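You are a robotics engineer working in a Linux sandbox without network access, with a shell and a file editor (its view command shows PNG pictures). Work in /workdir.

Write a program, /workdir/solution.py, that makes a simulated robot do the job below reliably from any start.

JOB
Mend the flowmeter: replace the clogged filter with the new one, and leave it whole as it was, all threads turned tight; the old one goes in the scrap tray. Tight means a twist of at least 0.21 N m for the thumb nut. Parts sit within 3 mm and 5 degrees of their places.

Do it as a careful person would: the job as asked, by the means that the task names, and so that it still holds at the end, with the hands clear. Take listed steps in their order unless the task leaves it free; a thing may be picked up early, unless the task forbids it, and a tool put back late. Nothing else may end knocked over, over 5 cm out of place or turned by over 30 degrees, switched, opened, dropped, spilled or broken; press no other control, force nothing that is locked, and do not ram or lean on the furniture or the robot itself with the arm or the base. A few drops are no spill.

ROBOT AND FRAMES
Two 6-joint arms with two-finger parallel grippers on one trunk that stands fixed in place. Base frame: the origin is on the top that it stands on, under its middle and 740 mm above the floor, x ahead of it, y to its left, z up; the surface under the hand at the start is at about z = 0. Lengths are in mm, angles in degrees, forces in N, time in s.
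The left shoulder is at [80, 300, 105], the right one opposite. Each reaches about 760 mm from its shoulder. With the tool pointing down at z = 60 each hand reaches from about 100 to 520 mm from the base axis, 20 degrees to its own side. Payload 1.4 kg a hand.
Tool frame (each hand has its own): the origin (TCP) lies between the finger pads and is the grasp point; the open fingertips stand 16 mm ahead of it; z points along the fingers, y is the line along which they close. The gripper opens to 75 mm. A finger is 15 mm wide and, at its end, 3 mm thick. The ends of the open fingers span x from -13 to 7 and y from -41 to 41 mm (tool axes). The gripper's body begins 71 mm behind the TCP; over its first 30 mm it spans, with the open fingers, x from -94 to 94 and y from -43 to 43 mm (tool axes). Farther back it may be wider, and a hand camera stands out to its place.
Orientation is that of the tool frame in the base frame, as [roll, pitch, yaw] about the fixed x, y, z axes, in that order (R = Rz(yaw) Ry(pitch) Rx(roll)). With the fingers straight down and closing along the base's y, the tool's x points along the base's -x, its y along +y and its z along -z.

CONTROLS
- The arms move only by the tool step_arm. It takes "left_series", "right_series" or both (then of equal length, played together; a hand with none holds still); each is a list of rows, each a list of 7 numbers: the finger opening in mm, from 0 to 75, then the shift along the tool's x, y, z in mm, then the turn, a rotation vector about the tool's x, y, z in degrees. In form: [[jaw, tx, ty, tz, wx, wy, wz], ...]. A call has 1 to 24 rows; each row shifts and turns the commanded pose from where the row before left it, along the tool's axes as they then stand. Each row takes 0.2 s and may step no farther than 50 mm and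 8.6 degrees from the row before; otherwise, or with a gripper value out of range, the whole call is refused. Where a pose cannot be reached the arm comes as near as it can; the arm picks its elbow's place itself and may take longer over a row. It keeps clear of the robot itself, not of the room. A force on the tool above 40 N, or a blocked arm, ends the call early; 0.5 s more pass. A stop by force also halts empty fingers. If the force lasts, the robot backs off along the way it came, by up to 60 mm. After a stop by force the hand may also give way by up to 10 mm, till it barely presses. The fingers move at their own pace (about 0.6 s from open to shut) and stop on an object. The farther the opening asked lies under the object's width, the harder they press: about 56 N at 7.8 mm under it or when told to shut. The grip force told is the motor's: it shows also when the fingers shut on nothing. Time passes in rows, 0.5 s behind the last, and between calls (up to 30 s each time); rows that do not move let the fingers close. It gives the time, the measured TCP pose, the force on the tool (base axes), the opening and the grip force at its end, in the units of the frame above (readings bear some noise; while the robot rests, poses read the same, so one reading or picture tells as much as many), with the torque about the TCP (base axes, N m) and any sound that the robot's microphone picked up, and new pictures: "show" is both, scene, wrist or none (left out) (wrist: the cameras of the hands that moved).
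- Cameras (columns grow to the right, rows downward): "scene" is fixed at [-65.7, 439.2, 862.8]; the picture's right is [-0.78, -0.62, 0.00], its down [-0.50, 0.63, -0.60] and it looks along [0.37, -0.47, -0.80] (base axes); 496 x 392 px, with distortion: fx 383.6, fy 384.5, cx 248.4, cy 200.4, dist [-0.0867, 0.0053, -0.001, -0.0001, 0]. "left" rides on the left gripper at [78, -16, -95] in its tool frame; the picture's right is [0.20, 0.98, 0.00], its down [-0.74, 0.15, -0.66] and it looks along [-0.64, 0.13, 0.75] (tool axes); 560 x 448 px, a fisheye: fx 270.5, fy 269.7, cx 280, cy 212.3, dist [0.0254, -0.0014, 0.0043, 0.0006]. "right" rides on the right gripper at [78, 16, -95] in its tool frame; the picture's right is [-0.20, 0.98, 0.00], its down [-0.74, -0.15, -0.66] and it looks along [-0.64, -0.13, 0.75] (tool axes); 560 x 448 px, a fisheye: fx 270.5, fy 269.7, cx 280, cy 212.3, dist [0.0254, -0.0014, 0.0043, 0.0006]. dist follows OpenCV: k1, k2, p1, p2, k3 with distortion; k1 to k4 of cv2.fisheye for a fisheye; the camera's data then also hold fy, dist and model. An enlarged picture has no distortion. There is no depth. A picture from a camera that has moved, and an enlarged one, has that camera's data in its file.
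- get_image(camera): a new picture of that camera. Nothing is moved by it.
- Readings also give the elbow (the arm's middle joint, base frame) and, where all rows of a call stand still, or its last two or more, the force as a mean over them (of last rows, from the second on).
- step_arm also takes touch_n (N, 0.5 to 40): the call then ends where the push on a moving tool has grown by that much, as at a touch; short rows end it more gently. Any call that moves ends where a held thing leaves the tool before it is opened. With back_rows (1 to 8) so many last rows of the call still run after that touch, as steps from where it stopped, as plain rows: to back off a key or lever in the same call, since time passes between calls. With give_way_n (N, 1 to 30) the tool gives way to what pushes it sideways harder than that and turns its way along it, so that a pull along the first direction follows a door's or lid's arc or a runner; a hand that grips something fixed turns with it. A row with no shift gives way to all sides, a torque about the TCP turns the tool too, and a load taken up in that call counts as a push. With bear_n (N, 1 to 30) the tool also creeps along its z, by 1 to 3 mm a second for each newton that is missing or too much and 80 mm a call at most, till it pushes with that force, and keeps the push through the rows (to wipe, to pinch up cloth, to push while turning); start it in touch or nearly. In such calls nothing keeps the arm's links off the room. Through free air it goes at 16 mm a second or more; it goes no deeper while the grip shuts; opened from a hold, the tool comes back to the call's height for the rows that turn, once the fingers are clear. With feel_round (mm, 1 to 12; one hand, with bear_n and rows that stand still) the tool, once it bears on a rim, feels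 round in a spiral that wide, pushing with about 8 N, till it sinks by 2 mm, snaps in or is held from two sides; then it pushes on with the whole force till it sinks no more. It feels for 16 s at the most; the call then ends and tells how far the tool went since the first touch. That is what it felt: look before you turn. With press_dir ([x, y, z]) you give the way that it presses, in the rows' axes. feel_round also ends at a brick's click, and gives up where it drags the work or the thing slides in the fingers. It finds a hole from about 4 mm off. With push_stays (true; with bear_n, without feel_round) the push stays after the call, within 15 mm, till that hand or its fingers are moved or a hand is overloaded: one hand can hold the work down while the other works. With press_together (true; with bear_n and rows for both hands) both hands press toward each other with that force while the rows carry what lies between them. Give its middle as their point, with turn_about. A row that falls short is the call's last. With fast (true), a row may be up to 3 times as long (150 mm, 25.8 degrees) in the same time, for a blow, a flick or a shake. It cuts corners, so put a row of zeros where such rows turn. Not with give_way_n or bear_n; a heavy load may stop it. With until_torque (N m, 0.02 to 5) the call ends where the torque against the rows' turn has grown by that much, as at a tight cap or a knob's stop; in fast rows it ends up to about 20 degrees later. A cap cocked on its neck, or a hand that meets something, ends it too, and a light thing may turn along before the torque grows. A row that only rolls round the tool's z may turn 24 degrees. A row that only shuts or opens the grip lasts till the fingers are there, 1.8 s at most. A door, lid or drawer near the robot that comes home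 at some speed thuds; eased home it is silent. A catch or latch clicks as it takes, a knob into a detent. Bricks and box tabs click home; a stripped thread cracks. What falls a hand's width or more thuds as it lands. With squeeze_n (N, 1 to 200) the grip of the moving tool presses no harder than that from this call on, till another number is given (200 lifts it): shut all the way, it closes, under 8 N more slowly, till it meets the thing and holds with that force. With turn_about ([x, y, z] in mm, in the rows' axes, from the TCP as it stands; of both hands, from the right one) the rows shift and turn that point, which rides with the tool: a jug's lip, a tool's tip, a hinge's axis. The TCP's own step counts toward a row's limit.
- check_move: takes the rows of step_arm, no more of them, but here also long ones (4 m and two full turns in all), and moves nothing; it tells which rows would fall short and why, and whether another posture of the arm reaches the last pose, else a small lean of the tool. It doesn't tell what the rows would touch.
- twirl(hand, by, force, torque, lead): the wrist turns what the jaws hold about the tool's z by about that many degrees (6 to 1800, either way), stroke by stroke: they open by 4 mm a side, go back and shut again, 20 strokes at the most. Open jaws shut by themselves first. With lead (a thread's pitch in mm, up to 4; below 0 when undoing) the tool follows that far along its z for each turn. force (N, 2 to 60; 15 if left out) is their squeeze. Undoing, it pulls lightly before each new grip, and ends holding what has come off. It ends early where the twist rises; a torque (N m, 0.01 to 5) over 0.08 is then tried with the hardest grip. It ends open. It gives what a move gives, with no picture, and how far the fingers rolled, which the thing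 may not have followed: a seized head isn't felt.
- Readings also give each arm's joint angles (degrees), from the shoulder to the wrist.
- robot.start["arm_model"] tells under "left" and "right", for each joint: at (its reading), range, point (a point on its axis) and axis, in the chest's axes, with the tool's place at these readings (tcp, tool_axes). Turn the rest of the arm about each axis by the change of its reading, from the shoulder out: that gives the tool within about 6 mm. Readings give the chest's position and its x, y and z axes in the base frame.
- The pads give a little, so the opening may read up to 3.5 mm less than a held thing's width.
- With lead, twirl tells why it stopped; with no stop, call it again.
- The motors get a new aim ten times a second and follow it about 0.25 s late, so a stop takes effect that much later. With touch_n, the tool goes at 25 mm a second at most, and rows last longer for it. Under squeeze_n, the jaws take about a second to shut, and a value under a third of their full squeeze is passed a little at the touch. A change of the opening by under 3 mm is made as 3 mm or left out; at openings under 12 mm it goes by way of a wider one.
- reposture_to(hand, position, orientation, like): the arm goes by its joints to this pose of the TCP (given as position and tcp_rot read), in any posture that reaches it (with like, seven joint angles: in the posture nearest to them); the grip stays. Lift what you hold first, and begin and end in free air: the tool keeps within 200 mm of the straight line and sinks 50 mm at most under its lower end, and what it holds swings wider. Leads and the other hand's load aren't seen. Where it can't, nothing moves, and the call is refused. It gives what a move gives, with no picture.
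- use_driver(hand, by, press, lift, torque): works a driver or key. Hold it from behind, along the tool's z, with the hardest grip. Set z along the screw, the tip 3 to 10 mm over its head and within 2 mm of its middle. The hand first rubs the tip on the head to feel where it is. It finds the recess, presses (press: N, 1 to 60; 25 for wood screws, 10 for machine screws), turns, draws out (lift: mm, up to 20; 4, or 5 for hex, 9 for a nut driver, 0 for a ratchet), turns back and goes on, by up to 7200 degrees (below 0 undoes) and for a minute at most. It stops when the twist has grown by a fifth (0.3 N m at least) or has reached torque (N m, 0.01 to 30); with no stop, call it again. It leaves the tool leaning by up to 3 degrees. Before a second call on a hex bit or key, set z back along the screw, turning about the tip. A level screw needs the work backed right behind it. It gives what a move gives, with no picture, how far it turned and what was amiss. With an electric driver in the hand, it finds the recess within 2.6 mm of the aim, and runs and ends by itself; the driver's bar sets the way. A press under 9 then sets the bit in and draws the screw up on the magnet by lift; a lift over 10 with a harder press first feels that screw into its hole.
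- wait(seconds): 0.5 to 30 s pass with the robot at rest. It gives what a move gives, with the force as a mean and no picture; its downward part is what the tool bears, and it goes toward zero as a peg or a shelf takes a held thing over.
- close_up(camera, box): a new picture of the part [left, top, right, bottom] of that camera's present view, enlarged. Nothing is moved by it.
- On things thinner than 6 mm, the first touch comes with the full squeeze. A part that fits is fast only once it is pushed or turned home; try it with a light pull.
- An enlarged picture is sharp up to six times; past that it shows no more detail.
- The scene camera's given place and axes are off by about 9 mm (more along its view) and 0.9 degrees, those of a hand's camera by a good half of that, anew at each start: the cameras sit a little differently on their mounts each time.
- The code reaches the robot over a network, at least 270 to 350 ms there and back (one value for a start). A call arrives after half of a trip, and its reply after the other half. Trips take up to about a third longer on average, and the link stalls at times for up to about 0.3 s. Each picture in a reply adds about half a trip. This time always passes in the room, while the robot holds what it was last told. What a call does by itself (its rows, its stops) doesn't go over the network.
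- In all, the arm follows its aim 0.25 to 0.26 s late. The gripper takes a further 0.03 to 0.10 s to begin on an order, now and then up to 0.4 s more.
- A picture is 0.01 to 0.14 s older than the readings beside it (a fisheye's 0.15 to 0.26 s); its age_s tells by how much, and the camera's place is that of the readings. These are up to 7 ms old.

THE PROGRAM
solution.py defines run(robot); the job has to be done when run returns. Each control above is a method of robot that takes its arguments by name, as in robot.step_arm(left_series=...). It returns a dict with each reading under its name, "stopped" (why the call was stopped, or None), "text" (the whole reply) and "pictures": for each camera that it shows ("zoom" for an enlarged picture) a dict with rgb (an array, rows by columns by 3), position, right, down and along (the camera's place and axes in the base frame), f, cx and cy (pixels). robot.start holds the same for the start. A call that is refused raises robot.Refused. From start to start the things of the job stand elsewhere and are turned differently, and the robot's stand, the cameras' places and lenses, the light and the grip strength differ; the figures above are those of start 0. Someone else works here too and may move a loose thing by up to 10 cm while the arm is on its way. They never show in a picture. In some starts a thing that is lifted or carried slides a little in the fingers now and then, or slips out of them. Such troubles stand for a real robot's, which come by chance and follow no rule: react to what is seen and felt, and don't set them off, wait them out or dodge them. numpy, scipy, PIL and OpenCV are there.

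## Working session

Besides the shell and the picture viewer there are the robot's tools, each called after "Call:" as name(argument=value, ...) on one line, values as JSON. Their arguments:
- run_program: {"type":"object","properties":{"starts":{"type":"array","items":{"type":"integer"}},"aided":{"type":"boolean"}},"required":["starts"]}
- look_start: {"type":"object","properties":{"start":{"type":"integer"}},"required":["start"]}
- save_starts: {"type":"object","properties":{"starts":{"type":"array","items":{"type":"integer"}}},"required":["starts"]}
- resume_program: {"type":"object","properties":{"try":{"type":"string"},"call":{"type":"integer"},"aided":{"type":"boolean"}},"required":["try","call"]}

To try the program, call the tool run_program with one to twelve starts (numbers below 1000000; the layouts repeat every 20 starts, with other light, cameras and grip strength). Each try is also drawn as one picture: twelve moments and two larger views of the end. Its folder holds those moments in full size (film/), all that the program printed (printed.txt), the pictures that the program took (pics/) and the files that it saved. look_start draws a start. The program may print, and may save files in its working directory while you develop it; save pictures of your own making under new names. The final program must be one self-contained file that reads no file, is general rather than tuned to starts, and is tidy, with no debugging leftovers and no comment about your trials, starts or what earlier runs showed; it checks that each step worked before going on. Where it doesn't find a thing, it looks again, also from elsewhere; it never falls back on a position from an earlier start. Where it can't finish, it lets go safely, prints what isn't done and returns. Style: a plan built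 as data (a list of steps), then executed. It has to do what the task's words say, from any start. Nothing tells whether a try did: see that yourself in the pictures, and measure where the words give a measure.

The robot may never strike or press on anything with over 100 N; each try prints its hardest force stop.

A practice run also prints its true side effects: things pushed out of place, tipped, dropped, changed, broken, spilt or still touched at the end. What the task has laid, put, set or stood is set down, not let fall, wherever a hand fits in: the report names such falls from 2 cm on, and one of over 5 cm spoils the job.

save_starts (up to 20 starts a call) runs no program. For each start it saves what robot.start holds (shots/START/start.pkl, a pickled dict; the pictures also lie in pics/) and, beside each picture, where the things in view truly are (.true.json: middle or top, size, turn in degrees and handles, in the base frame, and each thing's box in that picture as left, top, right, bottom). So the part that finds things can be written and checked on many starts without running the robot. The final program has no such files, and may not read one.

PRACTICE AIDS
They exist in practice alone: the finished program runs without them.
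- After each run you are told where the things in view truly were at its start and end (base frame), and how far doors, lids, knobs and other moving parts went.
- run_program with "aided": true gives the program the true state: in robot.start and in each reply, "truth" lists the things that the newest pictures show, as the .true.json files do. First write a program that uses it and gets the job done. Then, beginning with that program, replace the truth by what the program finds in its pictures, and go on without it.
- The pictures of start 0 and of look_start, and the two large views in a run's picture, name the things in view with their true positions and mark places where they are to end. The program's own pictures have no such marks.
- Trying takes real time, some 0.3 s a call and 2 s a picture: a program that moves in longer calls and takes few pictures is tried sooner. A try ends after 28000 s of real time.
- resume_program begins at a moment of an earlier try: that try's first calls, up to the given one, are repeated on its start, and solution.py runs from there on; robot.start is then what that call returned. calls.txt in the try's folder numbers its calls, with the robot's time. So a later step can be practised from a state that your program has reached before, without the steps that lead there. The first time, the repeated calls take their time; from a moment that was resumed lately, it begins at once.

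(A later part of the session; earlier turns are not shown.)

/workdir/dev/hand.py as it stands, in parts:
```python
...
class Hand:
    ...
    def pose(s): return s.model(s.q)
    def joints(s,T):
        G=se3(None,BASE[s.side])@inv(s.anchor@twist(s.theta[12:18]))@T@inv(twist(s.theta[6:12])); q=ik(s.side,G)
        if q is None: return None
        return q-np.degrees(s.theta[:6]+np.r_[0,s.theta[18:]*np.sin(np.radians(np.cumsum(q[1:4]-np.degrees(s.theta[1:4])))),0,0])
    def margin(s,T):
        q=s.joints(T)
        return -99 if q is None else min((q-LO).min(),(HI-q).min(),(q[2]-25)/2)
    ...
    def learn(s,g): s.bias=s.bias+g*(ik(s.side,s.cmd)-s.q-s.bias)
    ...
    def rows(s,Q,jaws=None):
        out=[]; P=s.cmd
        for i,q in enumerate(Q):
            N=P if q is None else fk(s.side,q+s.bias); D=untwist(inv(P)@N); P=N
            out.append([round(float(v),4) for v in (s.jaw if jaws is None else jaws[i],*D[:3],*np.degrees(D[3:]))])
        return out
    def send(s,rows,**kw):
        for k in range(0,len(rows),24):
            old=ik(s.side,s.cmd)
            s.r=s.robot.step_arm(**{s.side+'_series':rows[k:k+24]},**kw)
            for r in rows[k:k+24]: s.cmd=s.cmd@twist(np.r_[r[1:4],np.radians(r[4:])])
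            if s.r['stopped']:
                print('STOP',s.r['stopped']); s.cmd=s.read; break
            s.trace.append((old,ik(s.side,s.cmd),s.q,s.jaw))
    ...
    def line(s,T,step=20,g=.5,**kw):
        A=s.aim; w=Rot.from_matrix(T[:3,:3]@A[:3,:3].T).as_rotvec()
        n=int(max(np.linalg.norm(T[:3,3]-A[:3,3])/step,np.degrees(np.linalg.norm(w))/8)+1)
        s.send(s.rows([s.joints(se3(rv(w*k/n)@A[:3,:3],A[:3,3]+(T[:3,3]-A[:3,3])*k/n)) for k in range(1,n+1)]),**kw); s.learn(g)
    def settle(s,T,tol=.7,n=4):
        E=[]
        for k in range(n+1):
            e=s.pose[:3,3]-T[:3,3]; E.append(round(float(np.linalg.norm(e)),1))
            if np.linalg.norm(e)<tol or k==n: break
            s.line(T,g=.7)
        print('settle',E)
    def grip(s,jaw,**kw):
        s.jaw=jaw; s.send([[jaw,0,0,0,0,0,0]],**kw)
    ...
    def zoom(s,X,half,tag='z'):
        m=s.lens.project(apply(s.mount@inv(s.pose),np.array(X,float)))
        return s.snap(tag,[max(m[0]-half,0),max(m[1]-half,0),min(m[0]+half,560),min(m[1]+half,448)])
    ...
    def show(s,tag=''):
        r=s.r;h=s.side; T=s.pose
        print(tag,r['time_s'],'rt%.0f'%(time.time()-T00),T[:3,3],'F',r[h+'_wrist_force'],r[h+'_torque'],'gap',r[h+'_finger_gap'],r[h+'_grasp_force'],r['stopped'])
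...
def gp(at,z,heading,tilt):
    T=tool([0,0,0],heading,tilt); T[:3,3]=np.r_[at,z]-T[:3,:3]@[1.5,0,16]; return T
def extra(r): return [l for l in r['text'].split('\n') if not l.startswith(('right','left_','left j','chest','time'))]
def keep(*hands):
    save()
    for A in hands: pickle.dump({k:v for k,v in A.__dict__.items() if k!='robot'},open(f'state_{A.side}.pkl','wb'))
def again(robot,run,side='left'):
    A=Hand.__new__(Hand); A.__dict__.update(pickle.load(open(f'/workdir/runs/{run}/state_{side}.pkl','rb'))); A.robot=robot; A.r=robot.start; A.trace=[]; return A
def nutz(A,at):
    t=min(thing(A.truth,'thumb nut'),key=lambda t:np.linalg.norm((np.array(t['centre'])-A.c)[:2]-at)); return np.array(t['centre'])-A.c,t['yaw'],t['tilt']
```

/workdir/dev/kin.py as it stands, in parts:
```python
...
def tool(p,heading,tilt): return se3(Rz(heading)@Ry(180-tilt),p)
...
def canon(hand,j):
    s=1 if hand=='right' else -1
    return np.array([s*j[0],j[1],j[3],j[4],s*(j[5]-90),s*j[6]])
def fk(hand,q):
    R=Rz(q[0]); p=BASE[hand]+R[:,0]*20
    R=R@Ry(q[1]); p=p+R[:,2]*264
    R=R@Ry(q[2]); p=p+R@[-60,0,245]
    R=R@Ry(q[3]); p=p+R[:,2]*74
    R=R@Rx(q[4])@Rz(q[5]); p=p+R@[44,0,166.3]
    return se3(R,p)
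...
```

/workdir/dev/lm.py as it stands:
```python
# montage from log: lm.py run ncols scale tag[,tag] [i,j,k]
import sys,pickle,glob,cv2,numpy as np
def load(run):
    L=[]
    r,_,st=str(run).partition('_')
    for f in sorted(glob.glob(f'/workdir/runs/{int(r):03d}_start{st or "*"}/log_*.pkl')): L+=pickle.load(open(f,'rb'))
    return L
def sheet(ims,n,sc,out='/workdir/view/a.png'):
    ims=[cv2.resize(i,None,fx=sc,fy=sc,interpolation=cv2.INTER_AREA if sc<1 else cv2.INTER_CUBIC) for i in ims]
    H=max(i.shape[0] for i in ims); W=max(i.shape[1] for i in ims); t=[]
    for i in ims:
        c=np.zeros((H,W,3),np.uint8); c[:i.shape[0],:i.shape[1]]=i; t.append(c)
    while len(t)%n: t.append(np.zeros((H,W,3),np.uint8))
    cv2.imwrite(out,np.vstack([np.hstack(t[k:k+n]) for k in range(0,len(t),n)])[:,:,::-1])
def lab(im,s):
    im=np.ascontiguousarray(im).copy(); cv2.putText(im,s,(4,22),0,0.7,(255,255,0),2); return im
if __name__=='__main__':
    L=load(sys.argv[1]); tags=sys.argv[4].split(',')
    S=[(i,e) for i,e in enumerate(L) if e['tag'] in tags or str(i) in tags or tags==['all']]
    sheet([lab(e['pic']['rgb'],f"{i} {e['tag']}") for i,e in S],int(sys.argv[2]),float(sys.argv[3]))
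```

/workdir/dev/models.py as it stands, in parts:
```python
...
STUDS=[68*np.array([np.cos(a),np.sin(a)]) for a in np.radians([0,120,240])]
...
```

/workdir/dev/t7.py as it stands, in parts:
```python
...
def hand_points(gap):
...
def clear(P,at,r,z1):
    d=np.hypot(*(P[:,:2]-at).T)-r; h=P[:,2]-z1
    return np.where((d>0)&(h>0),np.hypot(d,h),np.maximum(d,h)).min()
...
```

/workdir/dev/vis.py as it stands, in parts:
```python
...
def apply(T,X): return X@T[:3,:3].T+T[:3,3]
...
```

Call:
resume_program(try="runs/012_start18", call=59, aided=true)

```text
start 18: the program ran to its end; ended at 178 s after 23 calls; force stops 0; side effects: fm nut is still touched; picture: runs/013_start18/film.png
truly, at the start (base frame, mm): new filter middle [235.0, 279.0, 14.0], turned -5.0 degrees; flow straightener middle [310.0, 100.0, 91.0], turned -90.0 degrees; inlet nozzle middle [327.0, 100.0, 93.0], turned -90.0 degrees; thumb nut middle [378.0, 100.0, 70.0], turned -90.0 degrees; thumb nut middle [276.0, 159.0, 70.0], turned -90.0 degrees; thumb nut middle [276.0, 41.0, 70.0], turned -90.0 degrees; scrap top [305.0, -205.0, 4.0], turned -95.0 degrees; scrap tray middle [305.0, -205.0, 20.0], turned -95.0 degrees; leaflet middle [560.0, 126.0, 133.0], turned -76.0 degrees; notebook middle [590.0, -430.0, 7.0], turned -104.0 degrees; calculator middle [640.0, -240.0, 10.0], turned -84.0 degrees; carton middle [630.0, 570.0, 40.0], turned -85.0 degrees
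truly, at the end (base frame, mm): new filter middle [235.0, 279.0, 14.0], turned -5.0 degrees; flow straightener middle [310.0, 100.0, 91.0], turned -90.0 degrees; inlet nozzle middle [327.0, 100.0, 93.0], turned -90.0 degrees; thumb nut middle [378.0, 100.0, 70.0], turned -90.0 degrees; thumb nut middle [275.0, 159.0, 102.0], turned -109.0 degrees; thumb nut middle [276.0, 41.0, 70.0], turned -90.0 degrees; scrap top [305.0, -205.0, 4.0], turned -95.0 degrees; scrap tray middle [305.0, -205.0, 20.0], turned -95.0 degrees; notebook middle [590.0, -430.0, 7.0], turned -104.0 degrees; calculator middle [640.0, -240.0, 10.0], turned -84.0 degrees; leaflet middle [560.0, 126.0, 133.0], turned -76.0 degrees
settle [3.7, 1.5, 1.5, 1.2, 0.4]
around 161.6 rt124 [-37.6  65.7  90.6] F [0.2, -0.7, 0.4] [-0.04, 0.04, -0.05] gap 38.7 0.0 None
    (array([-34.,  59.,  78.]), -110.0, 0)
grip 163.6 rt126 [-37.8  65.9  90.3] F [0.1, 0.1, 0.2] [-0.05, 0.04, -0.02] gap 27.0 46.6 None
    (array([-34.,  59.,  78.]), -109.0, 0)
up3 165.2 rt128 [-38.5  65.9  90.4] F [1.1, 0.4, -0.8] [-0.05, -0.07, -0.05] gap 27.0 47.2 None
    (array([-34.,  59.,  78.]), -109.0, 0)
up6 167.0 rt131 [-38.2  66.9  93.2] F [-2.6, 0.4, -2.4] [0.02, -0.07, 0.03] gap 27.0 46.8 None
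    (array([-35.,  59.,  81.]), -109.0, 0)
up12 169.0 rt133 [-38.4  66.   98.7] F [0.9, 1.4, -2.8] [-0.04, -0.02, -0.02] gap 27.0 46.6 None
    (array([-35.,  59.,  85.]), -109.0, 1)
up25 171.4 rt136 [-39.   65.6 112.2] F [0.0, 0.6, -1.2] [-0.03, 0.0, 0.01] gap 27.0 46.8 None
    (array([-35.,  59.,  99.]), -109.0, 1)
settle [3.5, 3.4, 1.2, 1.2, 1.2]
top 176.4 rt141 [-38.6  66.2 114.6] F [0.5, 0.0, -0.8] [-0.03, 0.0, 0.0] gap 27.0 46.8 None
    (array([-35.,  59., 102.]), -109.0, 0)
```

```bash
cd /workdir; python3 dev/lm.py 13 3 0.7 2,5,6,7,8; tail -2 runs/013_start18/calls.txt
```

```text
81 176.8 s close_up
82 177.3 s get_image
```

View /workdir/view/a.png

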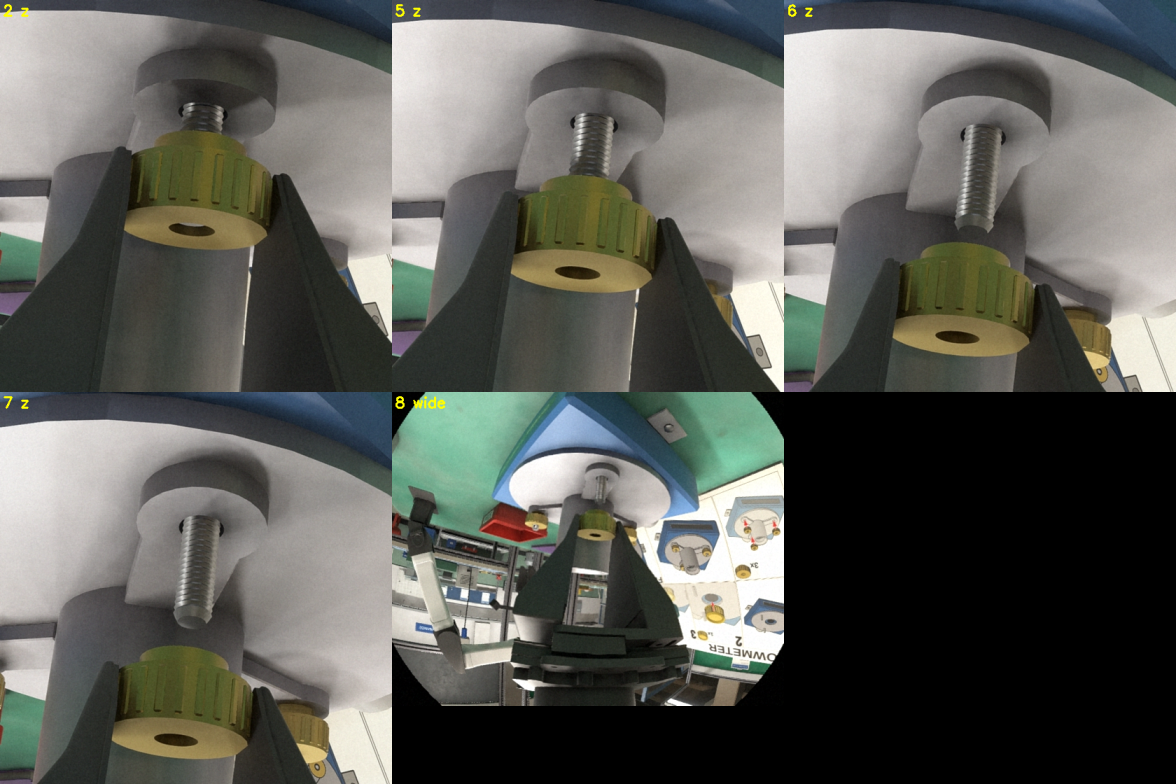

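```bash
cd /workdir
cat > solution.py <<'EOF'
import sys; sys.path.insert(0,'/workdir/dev')
from hand import *
def run(robot):
  try:
    A=again(robot,'013_start18')
    at=STUDS[1]; h0,h1=-60-65,-60+85; tilt=35; z=76.5; h=-60
    def rep(t): A.show(t); A.zoom(np.r_[at,80],70); print('   ',nutz(A,at))
    for off in ((0,3),(2,0),(0,-2),(.7,0)):
        a=at+off
        A.line(gp(a,z+20,h,tilt),step=5); A.settle(gp(a,z+20,h,tilt),n=3)
        A.line(gp(a,z+6,h,tilt),step=3,g=0); rep('o%s'%(off,))
    A.line(gp(a,z-3,h,tilt),step=3,g=0); rep('down')
    A.grip(36); A.send(A.rows([A.joints(gp(at,z,k,tilt)) for k in np.linspace(h,h1,10)[1:]])); A.learn(.5)
    for k in range(14):
        H=np.linspace(h1,h0,8)
        Q=[None]+[A.joints(gp(at,z+1.25*(h-h1)/360,h,tilt)) for h in H[1:]]+[None,None]; J=[18]*9+[36]
        z-=1.25*150/360
        Q+=[A.joints(gp(at,z,h,tilt)) for h in H[::-1][1:]]+[None]; J+=[36]*8
        A.send(A.rows(Q,J),fast=True); A.learn(.2); A.jaw=36
        if k%2==1:
            A.zoom(np.r_[at,z],60); n=nutz(A,at); print(k,A.r['time_s'],n,round(z,1),A.pose[:3,3]-gp(at,z,h1,tilt)[:3,3],extra(A.r))
  finally: keep(A)
EOF
```

```text
(no output)
```

Call:
resume_program(try="runs/013_start18", call=82, aided=true)

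```text
start 18: the program crashed; ended at 206 s after 24 calls; force stops 0; side effects: none; picture: runs/014_start18/film.png
truly, at the start (base frame, mm): new filter middle [235.0, 279.0, 14.0], turned -5.0 degrees; flow straightener middle [310.0, 100.0, 91.0], turned -90.0 degrees; inlet nozzle middle [327.0, 100.0, 93.0], turned -90.0 degrees; thumb nut middle [378.0, 100.0, 70.0], turned -90.0 degrees; thumb nut middle [276.0, 159.0, 70.0], turned -90.0 degrees; thumb nut middle [276.0, 41.0, 70.0], turned -90.0 degrees; scrap top [305.0, -205.0, 4.0], turned -95.0 degrees; scrap tray middle [305.0, -205.0, 20.0], turned -95.0 degrees; leaflet middle [560.0, 126.0, 133.0], turned -76.0 degrees; notebook middle [590.0, -430.0, 7.0], turned -104.0 degrees; calculator middle [640.0, -240.0, 10.0], turned -84.0 degrees; carton middle [630.0, 570.0, 40.0], turned -85.0 degrees
truly, at the end (base frame, mm): new filter middle [235.0, 279.0, 14.0], turned -5.0 degrees; flow straightener middle [310.0, 100.0, 91.0], turned -90.0 degrees; inlet nozzle middle [327.0, 100.0, 93.0], turned -90.0 degrees; thumb nut middle [378.0, 100.0, 70.0], turned -90.0 degrees; thumb nut middle [276.0, 159.0, 78.0], turned -108.0 degrees; thumb nut middle [276.0, 41.0, 70.0], turned -90.0 degrees; scrap top [305.0, -205.0, 4.0], turned -95.0 degrees; scrap tray middle [305.0, -205.0, 20.0], turned -95.0 degrees; notebook middle [590.0, -430.0, 7.0], turned -104.0 degrees; calculator middle [640.0, -240.0, 10.0], turned -84.0 degrees; leaflet middle [560.0, 126.0, 133.0], turned -76.0 degrees
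settle [2.1, 0.7]
o(0, 3) 181.8 rt21 [-38.3  66.9 100.2] F [0.5, -0.3, -1.2] [-0.01, -0.03, -0.1] gap 27.0 47.0 None
    (array([-34.,  60.,  87.]), -110.0, 1)
settle [1.5, 1.3, 1.0, 0.6]
o(2, 0) 189.0 rt28 [-37.1  65.4 103.3] F [-1.7, 1.0, 2.6] [0.02, 0.05, -0.01] gap 27.0 47.0 None
    (array([-33.,  58.,  90.]), -109.0, 0)
settle [1.8, 1.5, 1.2, 1.2]
o(0, -2) 196.1 rt35 [-34.3  60.4 104.8] F [0.0, 1.3, 4.5] [0.01, 0.09, -0.03] gap 27.0 46.9 None
    (array([-29.,  54.,  92.]), -109.0, 2)
settle [1.4, 0.5]
o(0.7, 0) 201.0 rt40 [-36.3  64.7 104.1] F [-2.0, 2.0, 5.1] [0.0, 0.02, -0.04] gap 27.0 46.7 None
    (array([-32.,  58.,  91.]), -110.0, 0)
down 203.0 rt43 [-36.1  64.8 103.2] F [-2.5, 2.4, 11.1] [0.05, 0.09, 0.04] gap 27.0 46.8 None
    (array([-32.,  58.,  91.]), -110.0, 3)
Traceback (most recent call last):
  File "solution.py", line 13, in run
    A.grip(36); A.send(A.rows([A.joints(gp(at,z,k,tilt)) for k in np.linspace(h,h1,10)[1:]])); A.learn(.5)
                ~~~~~~^^^^^^^^^^^^^^^^^^^^^^^^^^^^^^^^^^^^^^^^^^^^^^^^^^^^^^^^^^^^^^^^^^^^^^^
  File "/workdir/dev/hand.py", line 55, in send
    s.r=s.robot.step_arm(**{s.side+'_series':rows[k:k+24]},**kw)
        ~~~~~~~~~~~~~~~~^^^^^^^^^^^^^^^^^^^^^^^^^^^^^^^^^^^^^^^^
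Refused: row 1 steps farther than a row can; nothing moved
```

```bash
cd /workdir; python3 - <<'EOF'
import sys,pickle; sys.path.insert(0,'dev')
from hand import *
np.set_printoptions(precision=2,suppress=True,linewidth=220)
for run in ('012_start18','013_start18','014_start18'):
    d=pickle.load(open(f'runs/{run}/state_left.pkl','rb'))
    for old,new,q,j in d['trace'][:22]:
        print(run[:3],'step',new-old,'err',new-q,j)
EOF
```

```text
012 step [-0.    0.71 -7.89  7.18 -0.   -0.  ] err [-0.19 -0.6  -0.35  0.26 -0.4  -0.19] 75.0
012 step [ 20.96 -24.    18.55  -1.4   -0.41   0.4 ] err [-0.18 -1.24  0.32 -0.02 -0.13 -0.44] 75.0
012 step [-59.21  -1.58   1.67  -0.14   0.14  -0.13] err [-1.05 -0.7  -0.54  0.54 -1.13 -0.91] 75.0
012 step [ -7.2    6.58  -5.53   0.2   -6.24 -57.21] err [-1.11 -0.21 -0.36  0.2  -1.25 -1.22] 75.0
012 step [ 13.81   0.35  -0.06   0.06  13.07 113.21] err [-0.78 -0.52  0.02 -0.47 -0.52 -0.7 ] 75.0
012 step [ -6.9    5.73  -2.38  -0.3   -6.38 -56.03] err [-0.71 -0.32 -0.12 -0.13 -1.23 -0.81] 75.0
012 step [  9.32 -40.09  43.3  -36.09   8.25  12.15] err [-0.62 -0.95  0.62 -0.43 -0.63 -0.04] 38
012 step [ 10.89  29.86 -16.48  32.28  24.77  97.42] err [-0.69 -0.71 -0.19 -0.34 -0.42 -0.67] 38
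012 step [ 0.12 -0.07 -0.03  0.29  0.09  0.03] err [-0.55 -0.82 -0.18 -0.09 -0.31 -0.72] 38
012 step [ 0.1  -0.08 -0.15  0.15  0.21 -0.12] err [-0.49 -0.83 -0.09 -0.23 -0.11 -0.78] 38
012 step [ 0.03  0.79  4.91 -5.78  0.21 -0.13] err [-0.25 -0.64  0.33 -0.39 -0.17 -0.6 ] 38
012 step [ 0.02  0.12  0.19 -0.2   0.06 -0.02] err [-0.25 -0.77  0.48 -0.64 -0.22 -0.42] 38
012 step [ 0.1  -0.03  0.26 -0.24 -0.02  0.18] err [-0.34 -0.86  0.63 -0.85 -0.31 -0.72] 38
012 step [-0.04 -0.07  0.18 -0.22 -0.07 -0.16] err [-0.32 -0.89  0.66 -0.91 -0.39 -0.8 ] 38
012 step [ 0.01 -0.07 -0.02  0.01 -0.08 -0.1 ] err [-0.32 -0.75 -0.24 -0.29 -0.88 -0.38] 38
012 step [ 0.    0.   -0.27  0.24 -0.11  0.08] err [-0.32 -0.9   0.13 -0.5  -0.78 -0.6 ] 36
012 step [ 0.   -0.03 -0.16  0.17 -0.06  0.02] err [-0.28 -0.79  0.1  -0.28 -0.73 -0.13] 36
012 step [ 0.01 -0.01 -0.16  0.2  -0.04  0.11] err [-0.05 -0.57 -0.57  0.39 -0.82  0.18] 36
012 step [ 0.05  0.03 -0.28  0.32 -0.05  0.15] err [-0.44 -0.99 -0.1  -0.18 -0.91 -0.37] 36
012 step [-0.04 -0.06 -0.15  0.17 -0.06  0.01] err [-0.39 -0.89  0.04 -0.49 -0.75 -0.62] 36
012 step [-0.02 -0.03 -0.11  0.1  -0.02 -0.04] err [-0.65 -0.64  0.1  -1.09 -0.8  -0.91] 36
012 step [-0.07  0.02 -0.09 -0.02 -0.02 -0.09] err [-0.27 -0.8  -0.13 -0.13 -0.91 -0.44] 36
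013 step [ -5.78 -27.14  24.58 -39.15 -13.52 -79.99] err [-0.52 -0.65  0.15 -0.35 -1.09  0.06] 38
013 step [-0.06 -0.19  0.31 -0.18 -0.05  0.03] err [-0.6  -0.61 -0.01 -0.41 -1.15  0.12] 38
013 step [-0.12  0.01  0.12  0.02 -0.23  0.39] err [-0.74 -0.62  0.1  -0.39 -1.39 -0.09] 38
013 step [-0.14 -0.    0.12  0.02 -0.24 -0.02] err [-0.92 -0.64  0.12 -0.29 -1.48 -0.23] 38
013 step [-0.16 -0.02  0.05  0.08 -0.13 -0.11] err [-0.93 -0.62  0.07 -0.22 -1.53 -0.32] 38
013 step [0. 0. 0. 0. 0. 0.] err [-0.76 -0.51 -0.04 -0.17 -1.24 -0.32] 18
013 step [-0.05 -0.07 -0.66  0.79 -0.07 -0.09] err [-0.65 -0.59 -0.6   0.36 -1.19 -0.42] 18
013 step [ 0.01 -0.07 -0.65  0.72  0.    0.01] err [-0.97 -0.82 -0.42  0.1  -1.31 -0.46] 18
013 step [ 0.02 -0.11 -1.31  1.42  0.01  0.01] err [-0.67 -0.93 -0.44  0.2  -1.16 -0.31] 18
013 step [ 0.03 -0.11 -2.9   3.02  0.02  0.03] err [-0.57 -0.93 -0.28 -0.09 -1.18 -0.18] 18
013 step [-0. -0.  0. -0. -0.  0.] err [-0.57 -0.93 -0.26 -0.11 -1.18 -0.18] 18
013 step [ 0.24 -0.21 -0.24  0.1   0.22  0.07] err [-0.56 -0.84 -0.27 -0.2  -1.   -0.11] 18
013 step [ 0.07 -0.   -0.08 -0.04  0.2   0.07] err [-0.43 -0.93 -0.26 -0.35 -0.77 -0.11] 18
013 step [ 0.12 -0.06 -0.02 -0.11  0.22  0.02] err [-0.31 -0.99 -0.28 -0.46 -0.55 -0.08] 18
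014 step [ 0.9  -0.26  1.2  -0.87  0.6   0.75] err [-0.42 -1.11  0.17 -0.58 -0.7   0.05] 18
014 step [-0.03 -0.07  0.22 -0.09 -0.03  0.07] err [-0.61 -1.13  0.   -0.49 -0.79  0.02] 18
014 step [-0.19  0.13  3.12 -3.28 -0.1  -0.  ] err [-0.31 -0.53  0.25 -0.56 -0.98  0.29] 18
014 step [-0.53  0.49 -3.44  2.78 -0.26 -0.49] err [-0.54 -0.52 -0.64 -0.1  -1.02 -0.04] 18
014 step [ 0.    0.29 -0.31  0.2  -0.14 -0.02] err [-0.6  -0.23 -0.83 -0.04 -1.19 -0.12] 18
014 step [-0.04  0.4  -0.35  0.18 -0.21 -0.08] err [-0.66 -0.7  -0.57 -0.11 -1.05 -0.15] 18
014 step [-0.06 -0.21  0.07  0.    0.03 -0.04] err [-0.62 -0.79 -0.54 -0.06 -1.02 -0.07] 18
014 step [-0.03  0.08  3.12 -3.25  0.01  0.01] err [-0.48 -0.41  0.79 -1.7  -1.01  0.2 ] 18
014 step [-0.72 -0.52 -2.87  3.15 -0.36 -0.67] err [-0.7  -0.81 -0.57 -0.45 -1.04 -0.07] 18
014 step [-0.04 -0.04 -0.01 -0.19 -0.    0.01] err [-0.81 -0.93 -0.5  -0.65 -1.08 -0.13] 18
014 step [-0.1  -0.11  0.04 -0.27 -0.03 -0.04] err [-0.95 -0.68 -0.49 -0.63 -1.08 -0.08] 18
014 step [-0.13  0.14  0.02 -0.07 -0.01  0.03] err [-0.82 -0.54 -0.41 -0.7  -0.98 -0.13] 18
014 step [ 0.02  0.35  3.14 -3.35  0.05 -0.07] err [-0.43  0.01  0.51 -0.38 -0.81  0.18] 18
014 step [ 0.64 -0.19 -3.1   3.5   0.32  0.6 ] err [-0.35 -0.24 -0.85  0.02 -0.63  0.32] 18
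014 step [ 0.25  0.18 -0.21  0.34  0.19  0.22] err [-0.34 -0.05 -1.07  0.25 -0.43  0.3 ] 18
014 step [ 0.14  0.46  2.78 -2.89  0.25  0.11] err [-0.25 -0.43  0.97 -1.62 -0.48  0.19] 18
014 step [-0.02  0.24  1.92 -2.17 -0.01 -0.02] err [-0.69  0.59  1.88 -2.69 -1.07  0.21] 18
014 step [0. 0. 0. 0. 0. 0.] err [-0.6   0.63  1.82 -2.83 -1.15  0.22] 36
```

```bash
cd /workdir; for d in runs/006_*; do ls -l --time-style=full-iso $d/log_a.pkl $d/solution.py $d/film.png | awk '{print $7,$9}'; tail -1 $d/calls.txt; done; nproc
```

```text
00:00:00.000000000 runs/006_start0/film.png
13:11:52.801217319 runs/006_start0/solution.py
142 188.8 s step_arm
00:00:00.000000000 runs/006_start5/film.png
13:11:52.742416807 runs/006_start5/solution.py
141 177.4 s step_arm
00:00:00.000000000 runs/006_start7/film.png
13:11:52.884726999 runs/006_start7/solution.py
142 188.8 s step_arm
2ls: cannot access 'runs/006_start0/log_a.pkl': No such file or directory
ls: cannot access 'runs/006_start5/log_a.pkl': No such file or directory
ls: cannot access 'runs/006_start7/log_a.pkl': No such file or directory
```

```bash
cd /workdir; cat >> dev/hand.py <<'EOF'
def arc(A,at,z0,z1,h0,h1,tilt,step=7.5):
    n=int(abs(h1-h0)/step)+1
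    return [A.joints(gp(at,z0+(z1-z0)*k/n,h0+(h1-h0)*k/n,tilt)) for k in range(1,n+1)]
def strokes(A,at,z,ha,hb,tilt,n,jaw=18,every=2):
    for k in range(n):
        z1=z+1.25*(hb-ha)/360
        a=arc(A,at,z,z1,ha,hb,tilt,22); b=arc(A,at,z1,z1,hb,ha,tilt,22); z=z1
        A.send(A.rows([None]+a+[None,None]+b+[None],[jaw]*(len(a)+2)+[36]*(len(b)+2)),fast=True); A.learn(.2); A.jaw=36
        if every and k%every==every-1:
            A.zoom(np.r_[at,z],60); print(k,A.r['time_s'],nutz(A,at),round(z,1),A.pose[:3,3]-gp(at,z,ha,tilt)[:3,3],extra(A.r))
    return z
EOF
tail -1 runs/014_start18/calls.txt
cat > solution.py <<'EOF'
import sys; sys.path.insert(0,'/workdir/dev')
from hand import *
def run(robot):
  try:
    A=again(robot,'014_start18')
    at=STUDS[1]; h0,h1=-60-65,-60+85; tilt=35; z=76.5; h=-60
    A.line(gp(at,z,h,tilt)); A.send(A.rows(arc(A,at,z,z,h,h1,tilt))); A.learn(.5)
    z=strokes(A,at,z,h1,h0,tilt,14)
  finally: keep(A)
EOF
```

```text
105 205.3 s step_arm
```

Call:
resume_program(try="runs/014_start18", call=106, aided=true)

```text
refused: call: 1 to 105 in that try
```

Call:
resume_program(try="runs/014_start18", call=105, aided=true)

```text
start 18: the program ran to its end; ended at 282 s after 23 calls; force stops 0; side effects: none; picture: runs/015_start18/film.png
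truly, at the start (base frame, mm): new filter middle [235.0, 279.0, 14.0], turned -5.0 degrees; flow straightener middle [310.0, 100.0, 91.0], turned -90.0 degrees; inlet nozzle middle [327.0, 100.0, 93.0], turned -90.0 degrees; thumb nut middle [378.0, 100.0, 70.0], turned -90.0 degrees; thumb nut middle [276.0, 159.0, 70.0], turned -90.0 degrees; thumb nut middle [276.0, 41.0, 70.0], turned -90.0 degrees; scrap top [305.0, -205.0, 4.0], turned -95.0 degrees; scrap tray middle [305.0, -205.0, 20.0], turned -95.0 degrees; leaflet middle [560.0, 126.0, 133.0], turned -76.0 degrees; notebook middle [590.0, -430.0, 7.0], turned -104.0 degrees; calculator middle [640.0, -240.0, 10.0], turned -84.0 degrees; carton middle [630.0, 570.0, 40.0], turned -85.0 degrees
truly, at the end (base frame, mm): new filter middle [235.0, 279.0, 14.0], turned -5.0 degrees; flow straightener middle [310.0, 100.0, 91.0], turned -90.0 degrees; inlet nozzle middle [327.0, 100.0, 93.0], turned -90.0 degrees; thumb nut middle [378.0, 100.0, 70.0], turned -90.0 degrees; thumb nut middle [276.0, 159.0, 70.0], turned -41.0 degrees; thumb nut middle [276.0, 41.0, 70.0], turned -90.0 degrees; scrap top [305.0, -205.0, 4.0], turned -95.0 degrees; scrap tray middle [305.0, -205.0, 20.0], turned -95.0 degrees; notebook middle [590.0, -430.0, 7.0], turned -104.0 degrees; calculator middle [640.0, -240.0, 10.0], turned -84.0 degrees; leaflet middle [560.0, 126.0, 133.0], turned -76.0 degrees
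1 219.8 (array([-34.,  59.,  76.]), -48.0, 0) 75.5 [-0.7  0.3  0.8] []
3 230.1 (array([-34.,  59.,  75.]), 20.0, 0) 74.4 [0.2 0.6 0.8] []
5 240.6 (array([-34.,  59.,  74.]), 79.0, 0) 73.4 [ 0.3 -0.8  0.8] []
7 251.0 (array([-34.,  59.,  73.]), 140.0, 0) 72.3 [-0.8  0.3  0.5] []
9 261.4 (array([-34.,  59.,  72.]), -160.0, 0) 71.3 [0.  1.7 0.4] []
11 271.5 (array([-34.,  59.,  71.]), -102.0, 0) 70.3 [ 0.4 -0.9  0.4] []
13 281.8 (array([-34.,  59.,  70.]), -41.0, 0) 69.2 [0.7 0.6 1.1] []
```

```bash
cd /workdir; tail -1 runs/015_start18/calls.txt
cat > solution.py <<'EOF'
import sys; sys.path.insert(0,'/workdir/dev')
from hand import *
def run(robot):
  try:
    A=again(robot,'015_start18')
    at=STUDS[1]; h0,h1=-60-65,-60+85; tilt=35; z=68.5
    for k in range(3):
        A.grip(0); h=h1
        while h>h0:
            A.send(A.rows(arc(A,at,z,z,h,h-15,tilt))+[[0]*7]*2); h-=15; A.zoom(np.r_[at,z],60)
            print(h,nutz(A,at)[1],A.r['left_torque'],A.r['left_grasp_force'],'%.1f'%np.degrees(np.arctan2(A.pose[0,1],-A.pose[1,1])*-1+np.pi),extra(A.r))
        A.grip(36); A.send(A.rows(arc(A,at,z,z,h0,h1,tilt))); A.learn(.3)
  finally: keep(A)
EOF
```

```text
128 282.1 s close_up
```

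Call:
resume_program(try="runs/015_start18", call=128, aided=true)

```text
start 18: the program ran to its end; ended at 379 s after 69 calls; force stops 0; side effects: none; picture: runs/016_start18/film.png
truly, at the start (base frame, mm): new filter middle [235.0, 279.0, 14.0], turned -5.0 degrees; flow straightener middle [310.0, 100.0, 91.0], turned -90.0 degrees; inlet nozzle middle [327.0, 100.0, 93.0], turned -90.0 degrees; thumb nut middle [378.0, 100.0, 70.0], turned -90.0 degrees; thumb nut middle [276.0, 159.0, 70.0], turned -90.0 degrees; thumb nut middle [276.0, 41.0, 70.0], turned -90.0 degrees; scrap top [305.0, -205.0, 4.0], turned -95.0 degrees; scrap tray middle [305.0, -205.0, 20.0], turned -95.0 degrees; leaflet middle [560.0, 126.0, 133.0], turned -76.0 degrees; notebook middle [590.0, -430.0, 7.0], turned -104.0 degrees; calculator middle [640.0, -240.0, 10.0], turned -84.0 degrees; carton middle [630.0, 570.0, 40.0], turned -85.0 degrees
truly, at the end (base frame, mm): new filter middle [235.0, 279.0, 14.0], turned -5.0 degrees; flow straightener middle [310.0, 100.0, 91.0], turned -90.0 degrees; inlet nozzle middle [327.0, 100.0, 93.0], turned -90.0 degrees; thumb nut middle [378.0, 100.0, 70.0], turned -90.0 degrees; thumb nut middle [276.0, 159.0, 70.0], turned -137.0 degrees; thumb nut middle [276.0, 41.0, 70.0], turned -90.0 degrees; scrap top [305.0, -205.0, 4.0], turned -95.0 degrees; scrap tray middle [305.0, -205.0, 20.0], turned -95.0 degrees; notebook middle [590.0, -430.0, 7.0], turned -104.0 degrees; calculator middle [640.0, -240.0, 10.0], turned -84.0 degrees; leaflet middle [560.0, 126.0, 133.0], turned -76.0 degrees
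10 -55.0 [-0.36, 0.09, 0.06] 51.2 348.7 []
-5 -70.0 [-0.25, 0.11, 0.06] 51.5 3.6 []
-20 -85.0 [-0.09, 0.01, 0.03] 51.4 18.6 []
-35 -100.0 [-0.06, -0.07, 0.06] 51.0 33.8 []
-50 -115.0 [-0.09, -0.06, 0.21] 51.3 48.1 []
-65 -127.0 [-0.03, 0.27, 0.38] 50.3 61.9 []
-80 -132.0 [0.04, 0.13, 0.48] 51.4 76.7 []
-95 -132.0 [0.05, 0.02, 0.11] 51.3 93.6 []
-110 -132.0 [-0.15, -0.17, 0.27] 50.9 109.1 []
-125 -133.0 [0.16, 0.16, 0.42] 50.9 122.0 []
10 -133.0 [-0.25, -0.03, 0.51] 50.9 346.4 []
-5 -133.0 [-0.12, 0.03, 0.18] 50.9 3.2 []
-20 -133.0 [-0.19, -0.09, 0.01] 51.4 18.5 []
-35 -134.0 [-0.02, 0.23, 0.56] 50.9 30.9 []
-50 -134.0 [-0.01, 0.01, 0.26] 51.5 48.1 []
-65 -134.0 [0.22, -0.21, 0.09] 50.7 64.5 []
-80 -134.0 [0.06, 0.15, 0.48] 51.3 77.1 []
-95 -135.0 [0.02, 0.03, 0.15] 51.4 93.6 []
-110 -134.0 [-0.01, -0.36, 0.11] 50.8 109.9 []
-125 -135.0 [0.13, 0.08, 0.49] 51.3 121.9 []
10 -135.0 [-0.19, -0.02, 0.57] 50.8 346.1 []
-5 -136.0 [0.34, 0.1, 0.37] 50.9 2.9 []
-20 -136.0 [-0.22, 0.03, -0.1] 51.5 19.0 []
-35 -136.0 [0.01, 0.22, 0.53] 51.1 30.7 []
-50 -136.0 [0.08, -0.07, 0.38] 51.2 47.1 []
-65 -136.0 [-0.13, 0.12, -0.04] 51.1 64.5 []
-80 -136.0 [0.11, 0.05, 0.46] 50.9 77.8 []
-95 -137.0 [0.03, -0.12, 0.25] 51.0 93.7 []
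-110 -137.0 [0.06, 0.35, -0.12] 50.5 110.2 []
-125 -137.0 [0.15, -0.01, 0.47] 50.7 122.4 []
```

```bash
cd /workdir
cat > dev/t9.py <<'EOF'
import sys; sys.path.insert(0,'dev')
from t7 import *
H=np.arange(-180,181,5)
P=hand_points(36)
tilts=list(range(-30,56,5))
def pose(at,z,h,t):
    T=tool([0,0,0],h,t); T[:3,3]=np.r_[at,z]-T[:3,:3]@[1.5,0,16]; return T
C={t:np.array([clear(apply(gp(t),P),Rz(-a)[:2,0]*68,29,130) for a in H]) for t in tilts}
def selfok(side,T):
    c=apply(T,np.array([78,0,-95.]))-BASE[side]; return np.hypot(*c[:2])>100
def best(side,m,k,cl=4,mg=5):
    at=STUDS[k]; d=np.degrees(np.arctan2(-at[1],-at[0])); out=[]
    for t in tilts:
        ok=[np.interp((h-d+180)%360-180,H,C[t])>=cl and all(margin(side,pose(at+m,z,h,t))>mg for z in (68,78)) and selfok(side,pose(at+m,68,h,t)) for h in H]
        run=0
        for i,o in enumerate(ok):
            run=run+1 if o else 0
            if run: out.append(((run-1)*5,-abs(t),t,H[i-run+1],H[i]))
    return max(out)[::2]+(max(out)[3],) if out else (0,)
for m in [(260,0),(260,150),(260,250),(310,50),(310,100),(310,200),(310,250),(360,0),(360,50),(360,100),(360,150),(360,250)]:
    print(m,' | '.join(' '.join('%s%s'%(s[0],tuple(int(v) for v in best(s,np.array(m),k))) for s in ('left','right')) for k in range(3)))
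EOF
python3 dev/t9.py
```

```text
(260, 0) l(100, 5, 50, -50) r(100, 5, 50, -50) | l(180, 35, 30, -150) r(120, 0, 180, 60) | l(120, 0, -60, -180) r(180, 35, 150, -30)
(260, 150) l(150, -10, 75, -75) r(50, 55, 130, 80) | l(90, -30, 120, 30) r(35, 55, 40, 5) | l(130, -10, -45, -175) r(165, 35, 150, -15)
(260, 250) l(150, -10, 75, -75) r(30, 55, 110, 80) | l(115, -20, 150, 35) r(5, 55, 40, 35) | l(135, -20, -35, -170) r(140, 50, 140, 0)
(310, 50) l(100, 5, 50, -50) r(45, 15, 30, -15) | l(165, 35, 30, -135) r(55, 55, 40, -15) | l(110, 0, -60, -170) r(175, 35, 145, -30)
(310, 100) l(120, 0, 60, -60) r(45, 55, 125, 80) | l(155, 35, 30, -125) r(45, 55, 40, -5) | l(120, -5, -50, -170) r(175, 35, 145, -30)
(310, 200) l(140, -5, 70, -70) r(30, 55, 110, 80) | l(90, -20, 125, 35) r(20, 55, 40, 20) | l(115, -10, -45, -160) r(150, 50, 140, -10)
(310, 250) l(140, -5, 70, -70) r(20, 55, 100, 80) | l(105, -20, 140, 35) r(5, 55, 40, 35) | l(115, -15, -40, -155) r(135, 55, 135, 0)
(360, 0) l(50, 15, 20, -30) r(50, 15, 30, -20) | l(165, 35, 30, -135) r(65, 55, 40, -25) | l(65, 55, 25, -40) r(165, 35, 135, -30)
(360, 50) l(80, 10, 40, -40) r(35, 55, 115, 80) | l(160, 35, 30, -130) r(55, 55, 40, -15) | l(95, 5, -70, -165) r(165, 35, 135, -30)
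(360, 100) l(100, 5, 50, -50) r(30, 55, 110, 80) | l(150, 35, 30, -120) r(50, 55, 40, -10) | l(100, 0, -60, -160) r(165, 35, 135, -30)
(360, 150) l(120, 0, 60, -60) r(25, 55, 105, 80) | l(145, 35, 30, -115) r(35, 55, 40, 5) | l(110, -5, -50, -160) r(150, 35, 130, -20)
(360, 250) l(120, 0, 60, -60) r(0, 55, 80, 80) | l(120, 35, 30, -90) r(0, 55, 40, 40) | l(100, -10, -45, -145) r(125, 55, 125, 0)
```

```bash
cd /workdir
python3 - <<'EOF'
import sys,pickle; sys.path.insert(0,'dev')
from kin import *
np.set_printoptions(precision=1,suppress=True)
for s in range(20):
    r=pickle.load(open(f'shots/{s}/start.pkl','rb'))
    if s==0: print(r.keys()); print(r['pictures']['left'].keys())
    print(s,r['chest position'],[ (fk(h,canon(h,r[h+'_joint angles']))[:3,3]-r[h+'_position']) for h in ('left','right')],r['left_position'],r['pictures']['scene']['position'])
EOF
grep -h "" runs/016_start18/calls.txt | tail -3; cat dev/dims.py
```

```text
dict_keys(['stopped', 'text', 'time_s', 'left_position', 'left_tcp_rot', 'left_wrist_force', 'left_torque', 'left_finger_gap', 'left_grasp_force', 'left_joint angles', 'left_elbow', 'right_position', 'right_tcp_rot', 'right_wrist_force', 'right_torque', 'right_finger_gap', 'right_grasp_force', 'right_joint angles', 'right_elbow', 'chest position', 'chest axes', 'pictures', 'arm_model'])
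dict_keys(['position', 'right', 'down', 'along', 'f', 'cx', 'cy', 'fy', 'dist', 'model', 'age_s', 'rgb'])
0 [-0.1, 0.0, 105.1] [array([-0. ,  0.4, -0.2]), array([ 0.1,  0.2, -0.1])] [397.7, 295.8, 118.5] [-65.7 439.2 862.8]
1 [0.1, 0.1, 105.0] [array([0.2, 0.2, 0.1]), array([-0.3,  0.3, -0.1])] [397.0, 299.8, 110.0] [-272.4 -463.9  656.5]
2 [-0.1, -0.1, 105.1] [array([-0.2,  0.2, -0. ]), array([-0.2, -0.1, -0.3])] [398.5, 296.0, 114.6] [-106.4 -417.4  882.1]
3 [0.0, -0.1, 105.1] [array([ 0.2, -0. , -0.3]), array([ 0.1, -0.1,  0. ])] [398.6, 296.2, 113.2] [-265.8 -383.1  683.1]
4 [-0.1, -0.0, 104.9] [array([0.1, 0.2, 0.1]), array([0. , 0.1, 0.2])] [399.1, 295.2, 112.4] [ -57.6 -617.  1125.5]
5 [-0.0, -0.0, 104.9] [array([-0.2,  0.1,  0.3]), array([ 0.2,  0.1, -0.1])] [397.3, 296.4, 112.5] [-169.7 -561.3  684.5]
6 [0.1, -0.2, 105.1] [array([ 0. , -0.2,  0.2]), array([-0.3, -0.3, -0. ])] [399.0, 296.3, 116.2] [ 131.9 -561.   740.3]
7 [-0.0, 0.0, 104.9] [array([ 0.1,  0.3, -0.2]), array([-0.1,  0.2, -0. ])] [397.5, 295.9, 109.5] [-34.9 352.4 881.9]
8 [-0.0, 0.1, 105.1] [array([-0.2,  0.4, -0.1]), array([0.1, 0.2, 0. ])] [398.2, 296.9, 111.9] [-111.6 -385.4  772.6]
9 [0.0, -0.0, 105.0] [array([ 0.3, -0.4,  0.2]), array([-0.2,  0.1,  0.1])] [393.6, 298.0, 106.8] [-105.6 -459.1  781.8]
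10 [0.1, 0.0, 104.9] [array([ 0.3, -0.1, -0. ]), array([-0.2,  0.3,  0.3])] [398.6, 296.3, 109.9] [-292.2 -455.3  626.2]
11 [0.0, -0.1, 105.0] [array([ 0.1, -0.3, -0.1]), array([-0.1,  0. ,  0.5])] [398.4, 296.3, 128.4] [-60.6 907.2 643.2]
12 [0.1, -0.1, 104.9] [array([-0.2, -0.3, -0.1]), array([ 0.2, -0.1,  0.2])] [400.8, 297.3, 105.9] [  2.5 669.1 841.4]
13 [0.1, -0.3, 105.0] [array([-0.3, -0.1, -0.1]), array([-0.2, -0.2, -0.1])] [395.1, 296.3, 119.1] [   6.5 -514.1  844.2]
14 [0.2, 0.1, 105.1] [array([-0.2,  0.1, -0.2]), array([-0.2,  0. , -0.5])] [307.1, 297.2, 131.9] [-428.  -543.5  994.7]
15 [-0.1, 0.0, 105.1] [array([-0. , -0.2, -0. ]), array([-0.1, -0.2,  0. ])] [398.0, 296.4, 111.9] [  56.4  -90.7 1120.3]
16 [-0.0, -0.0, 104.8] [array([ 0.3,  0. , -0. ]), array([ 0. , -0.1, -0.1])] [391.8, 296.4, 114.9] [ -39.7 -598.6 1124.2]
17 [-0.0, -0.3, 105.0] [array([ 0.3, -0.2, -0.1]), array([ 0.2, -0.1, -0.1])] [399.1, 296.4, 103.8] [  80.   -87.7 1050.8]
18 [0.1, 0.0, 105.0] [array([-0. ,  0.1,  0.4]), array([ 0.1, -0.2,  0. ])] [397.6, 296.1, 111.6] [-159.2 -686.5 1028. ]
19 [0.1, -0.0, 105.0] [array([-0.2,  0.5, -0.4]), array([-0.2, -0.2, -0.3])] [397.8, 298.7, 111.6] [ -87.1 -445.1  772.1]
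195 371.9 s close_up
196 373.3 s step_arm
197 378.4 s step_arm
from dbg import *
from scipy.spatial import cKDTree
def fitdims(build,p0,free,views,rounds=4,verbose=True,reaches=(6,4,3,2.5,2.5,2.5,2.5,2.5)):
    """views: dict(shots=[dict(pic,others,..)],T,info,T0); build(p,shot)->solids"""
    p=dict(p0)
    for it in range(rounds):
        H=np.eye(len(free))/9.; g=np.array([(p0[k]-p[k])/9. for k in free]); keep=[]; allr=[]
        for v in views:
            A=v['info'].copy(); B=np.zeros((6,len(free))); ga=-v['info']@untwist(inv(v['T0'])@v['T'])
            for sh in v['shots']:
                pic=sh['pic']; S=build(p,sh); X,uv,n,a,b=contour(pic,S,v['T'],sh['others'])
                if len(X)<5: continue
                e,ok=measure(pic,uv,n,a,b,reaches[it]); J=jacobian(pic,v['T'],X,n); eye=inv(v['T'])[:3,3]
                def dist(S):
                    O=[s.outline(eye,.4) for s in S if s.edges]; XX=np.vstack([o[0] for o in O]); DD=np.vstack([o[1] for o in O])
                    i=cKDTree(XX).query(X)[1]; Q=XX[i]+DD[i]*((X-XX[i])*DD[i]).sum(1)[:,None]
                    return ((pic.project(apply(v['T'],Q))-uv)*n).sum(1)
                d0=dist(S); K=np.stack([(dist(build({**p,k:p[k]+.1},sh))-d0)/.1 for k in free],1)
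                K[abs(K)>8*pic.f[0]/np.linalg.norm(eye)+5]=0
                w=ok/(1+(e/(reaches[it]/2.5))**2)**2/.8**2
                A+=J.T@(J*w[:,None]); B+=J.T@(K*w[:,None]); ga+=J.T@(w*e); H+=K.T@(K*w[:,None]); g+=K.T@(w*e); allr.append(e[ok])
            H-=B.T@np.linalg.solve(A,B); g-=B.T@np.linalg.solve(A,ga); keep.append((A,B,ga))
        dp=np.linalg.solve(H,g)
        for k,d in zip(free,dp): p[k]+=d
        for v,(A,B,ga) in zip(views,keep): v['T']=v['T']@twist(np.linalg.solve(A,ga-B@dp))
        if verbose and it>=rounds-2: print('mad %.2f'%np.median(abs(np.concatenate(allr))),{k:round(float(p[k]),2) for k in free})
    print('sd',dict(zip(free,np.sqrt(np.diag(np.linalg.inv(H))).round(2).tolist())))
    return p
```

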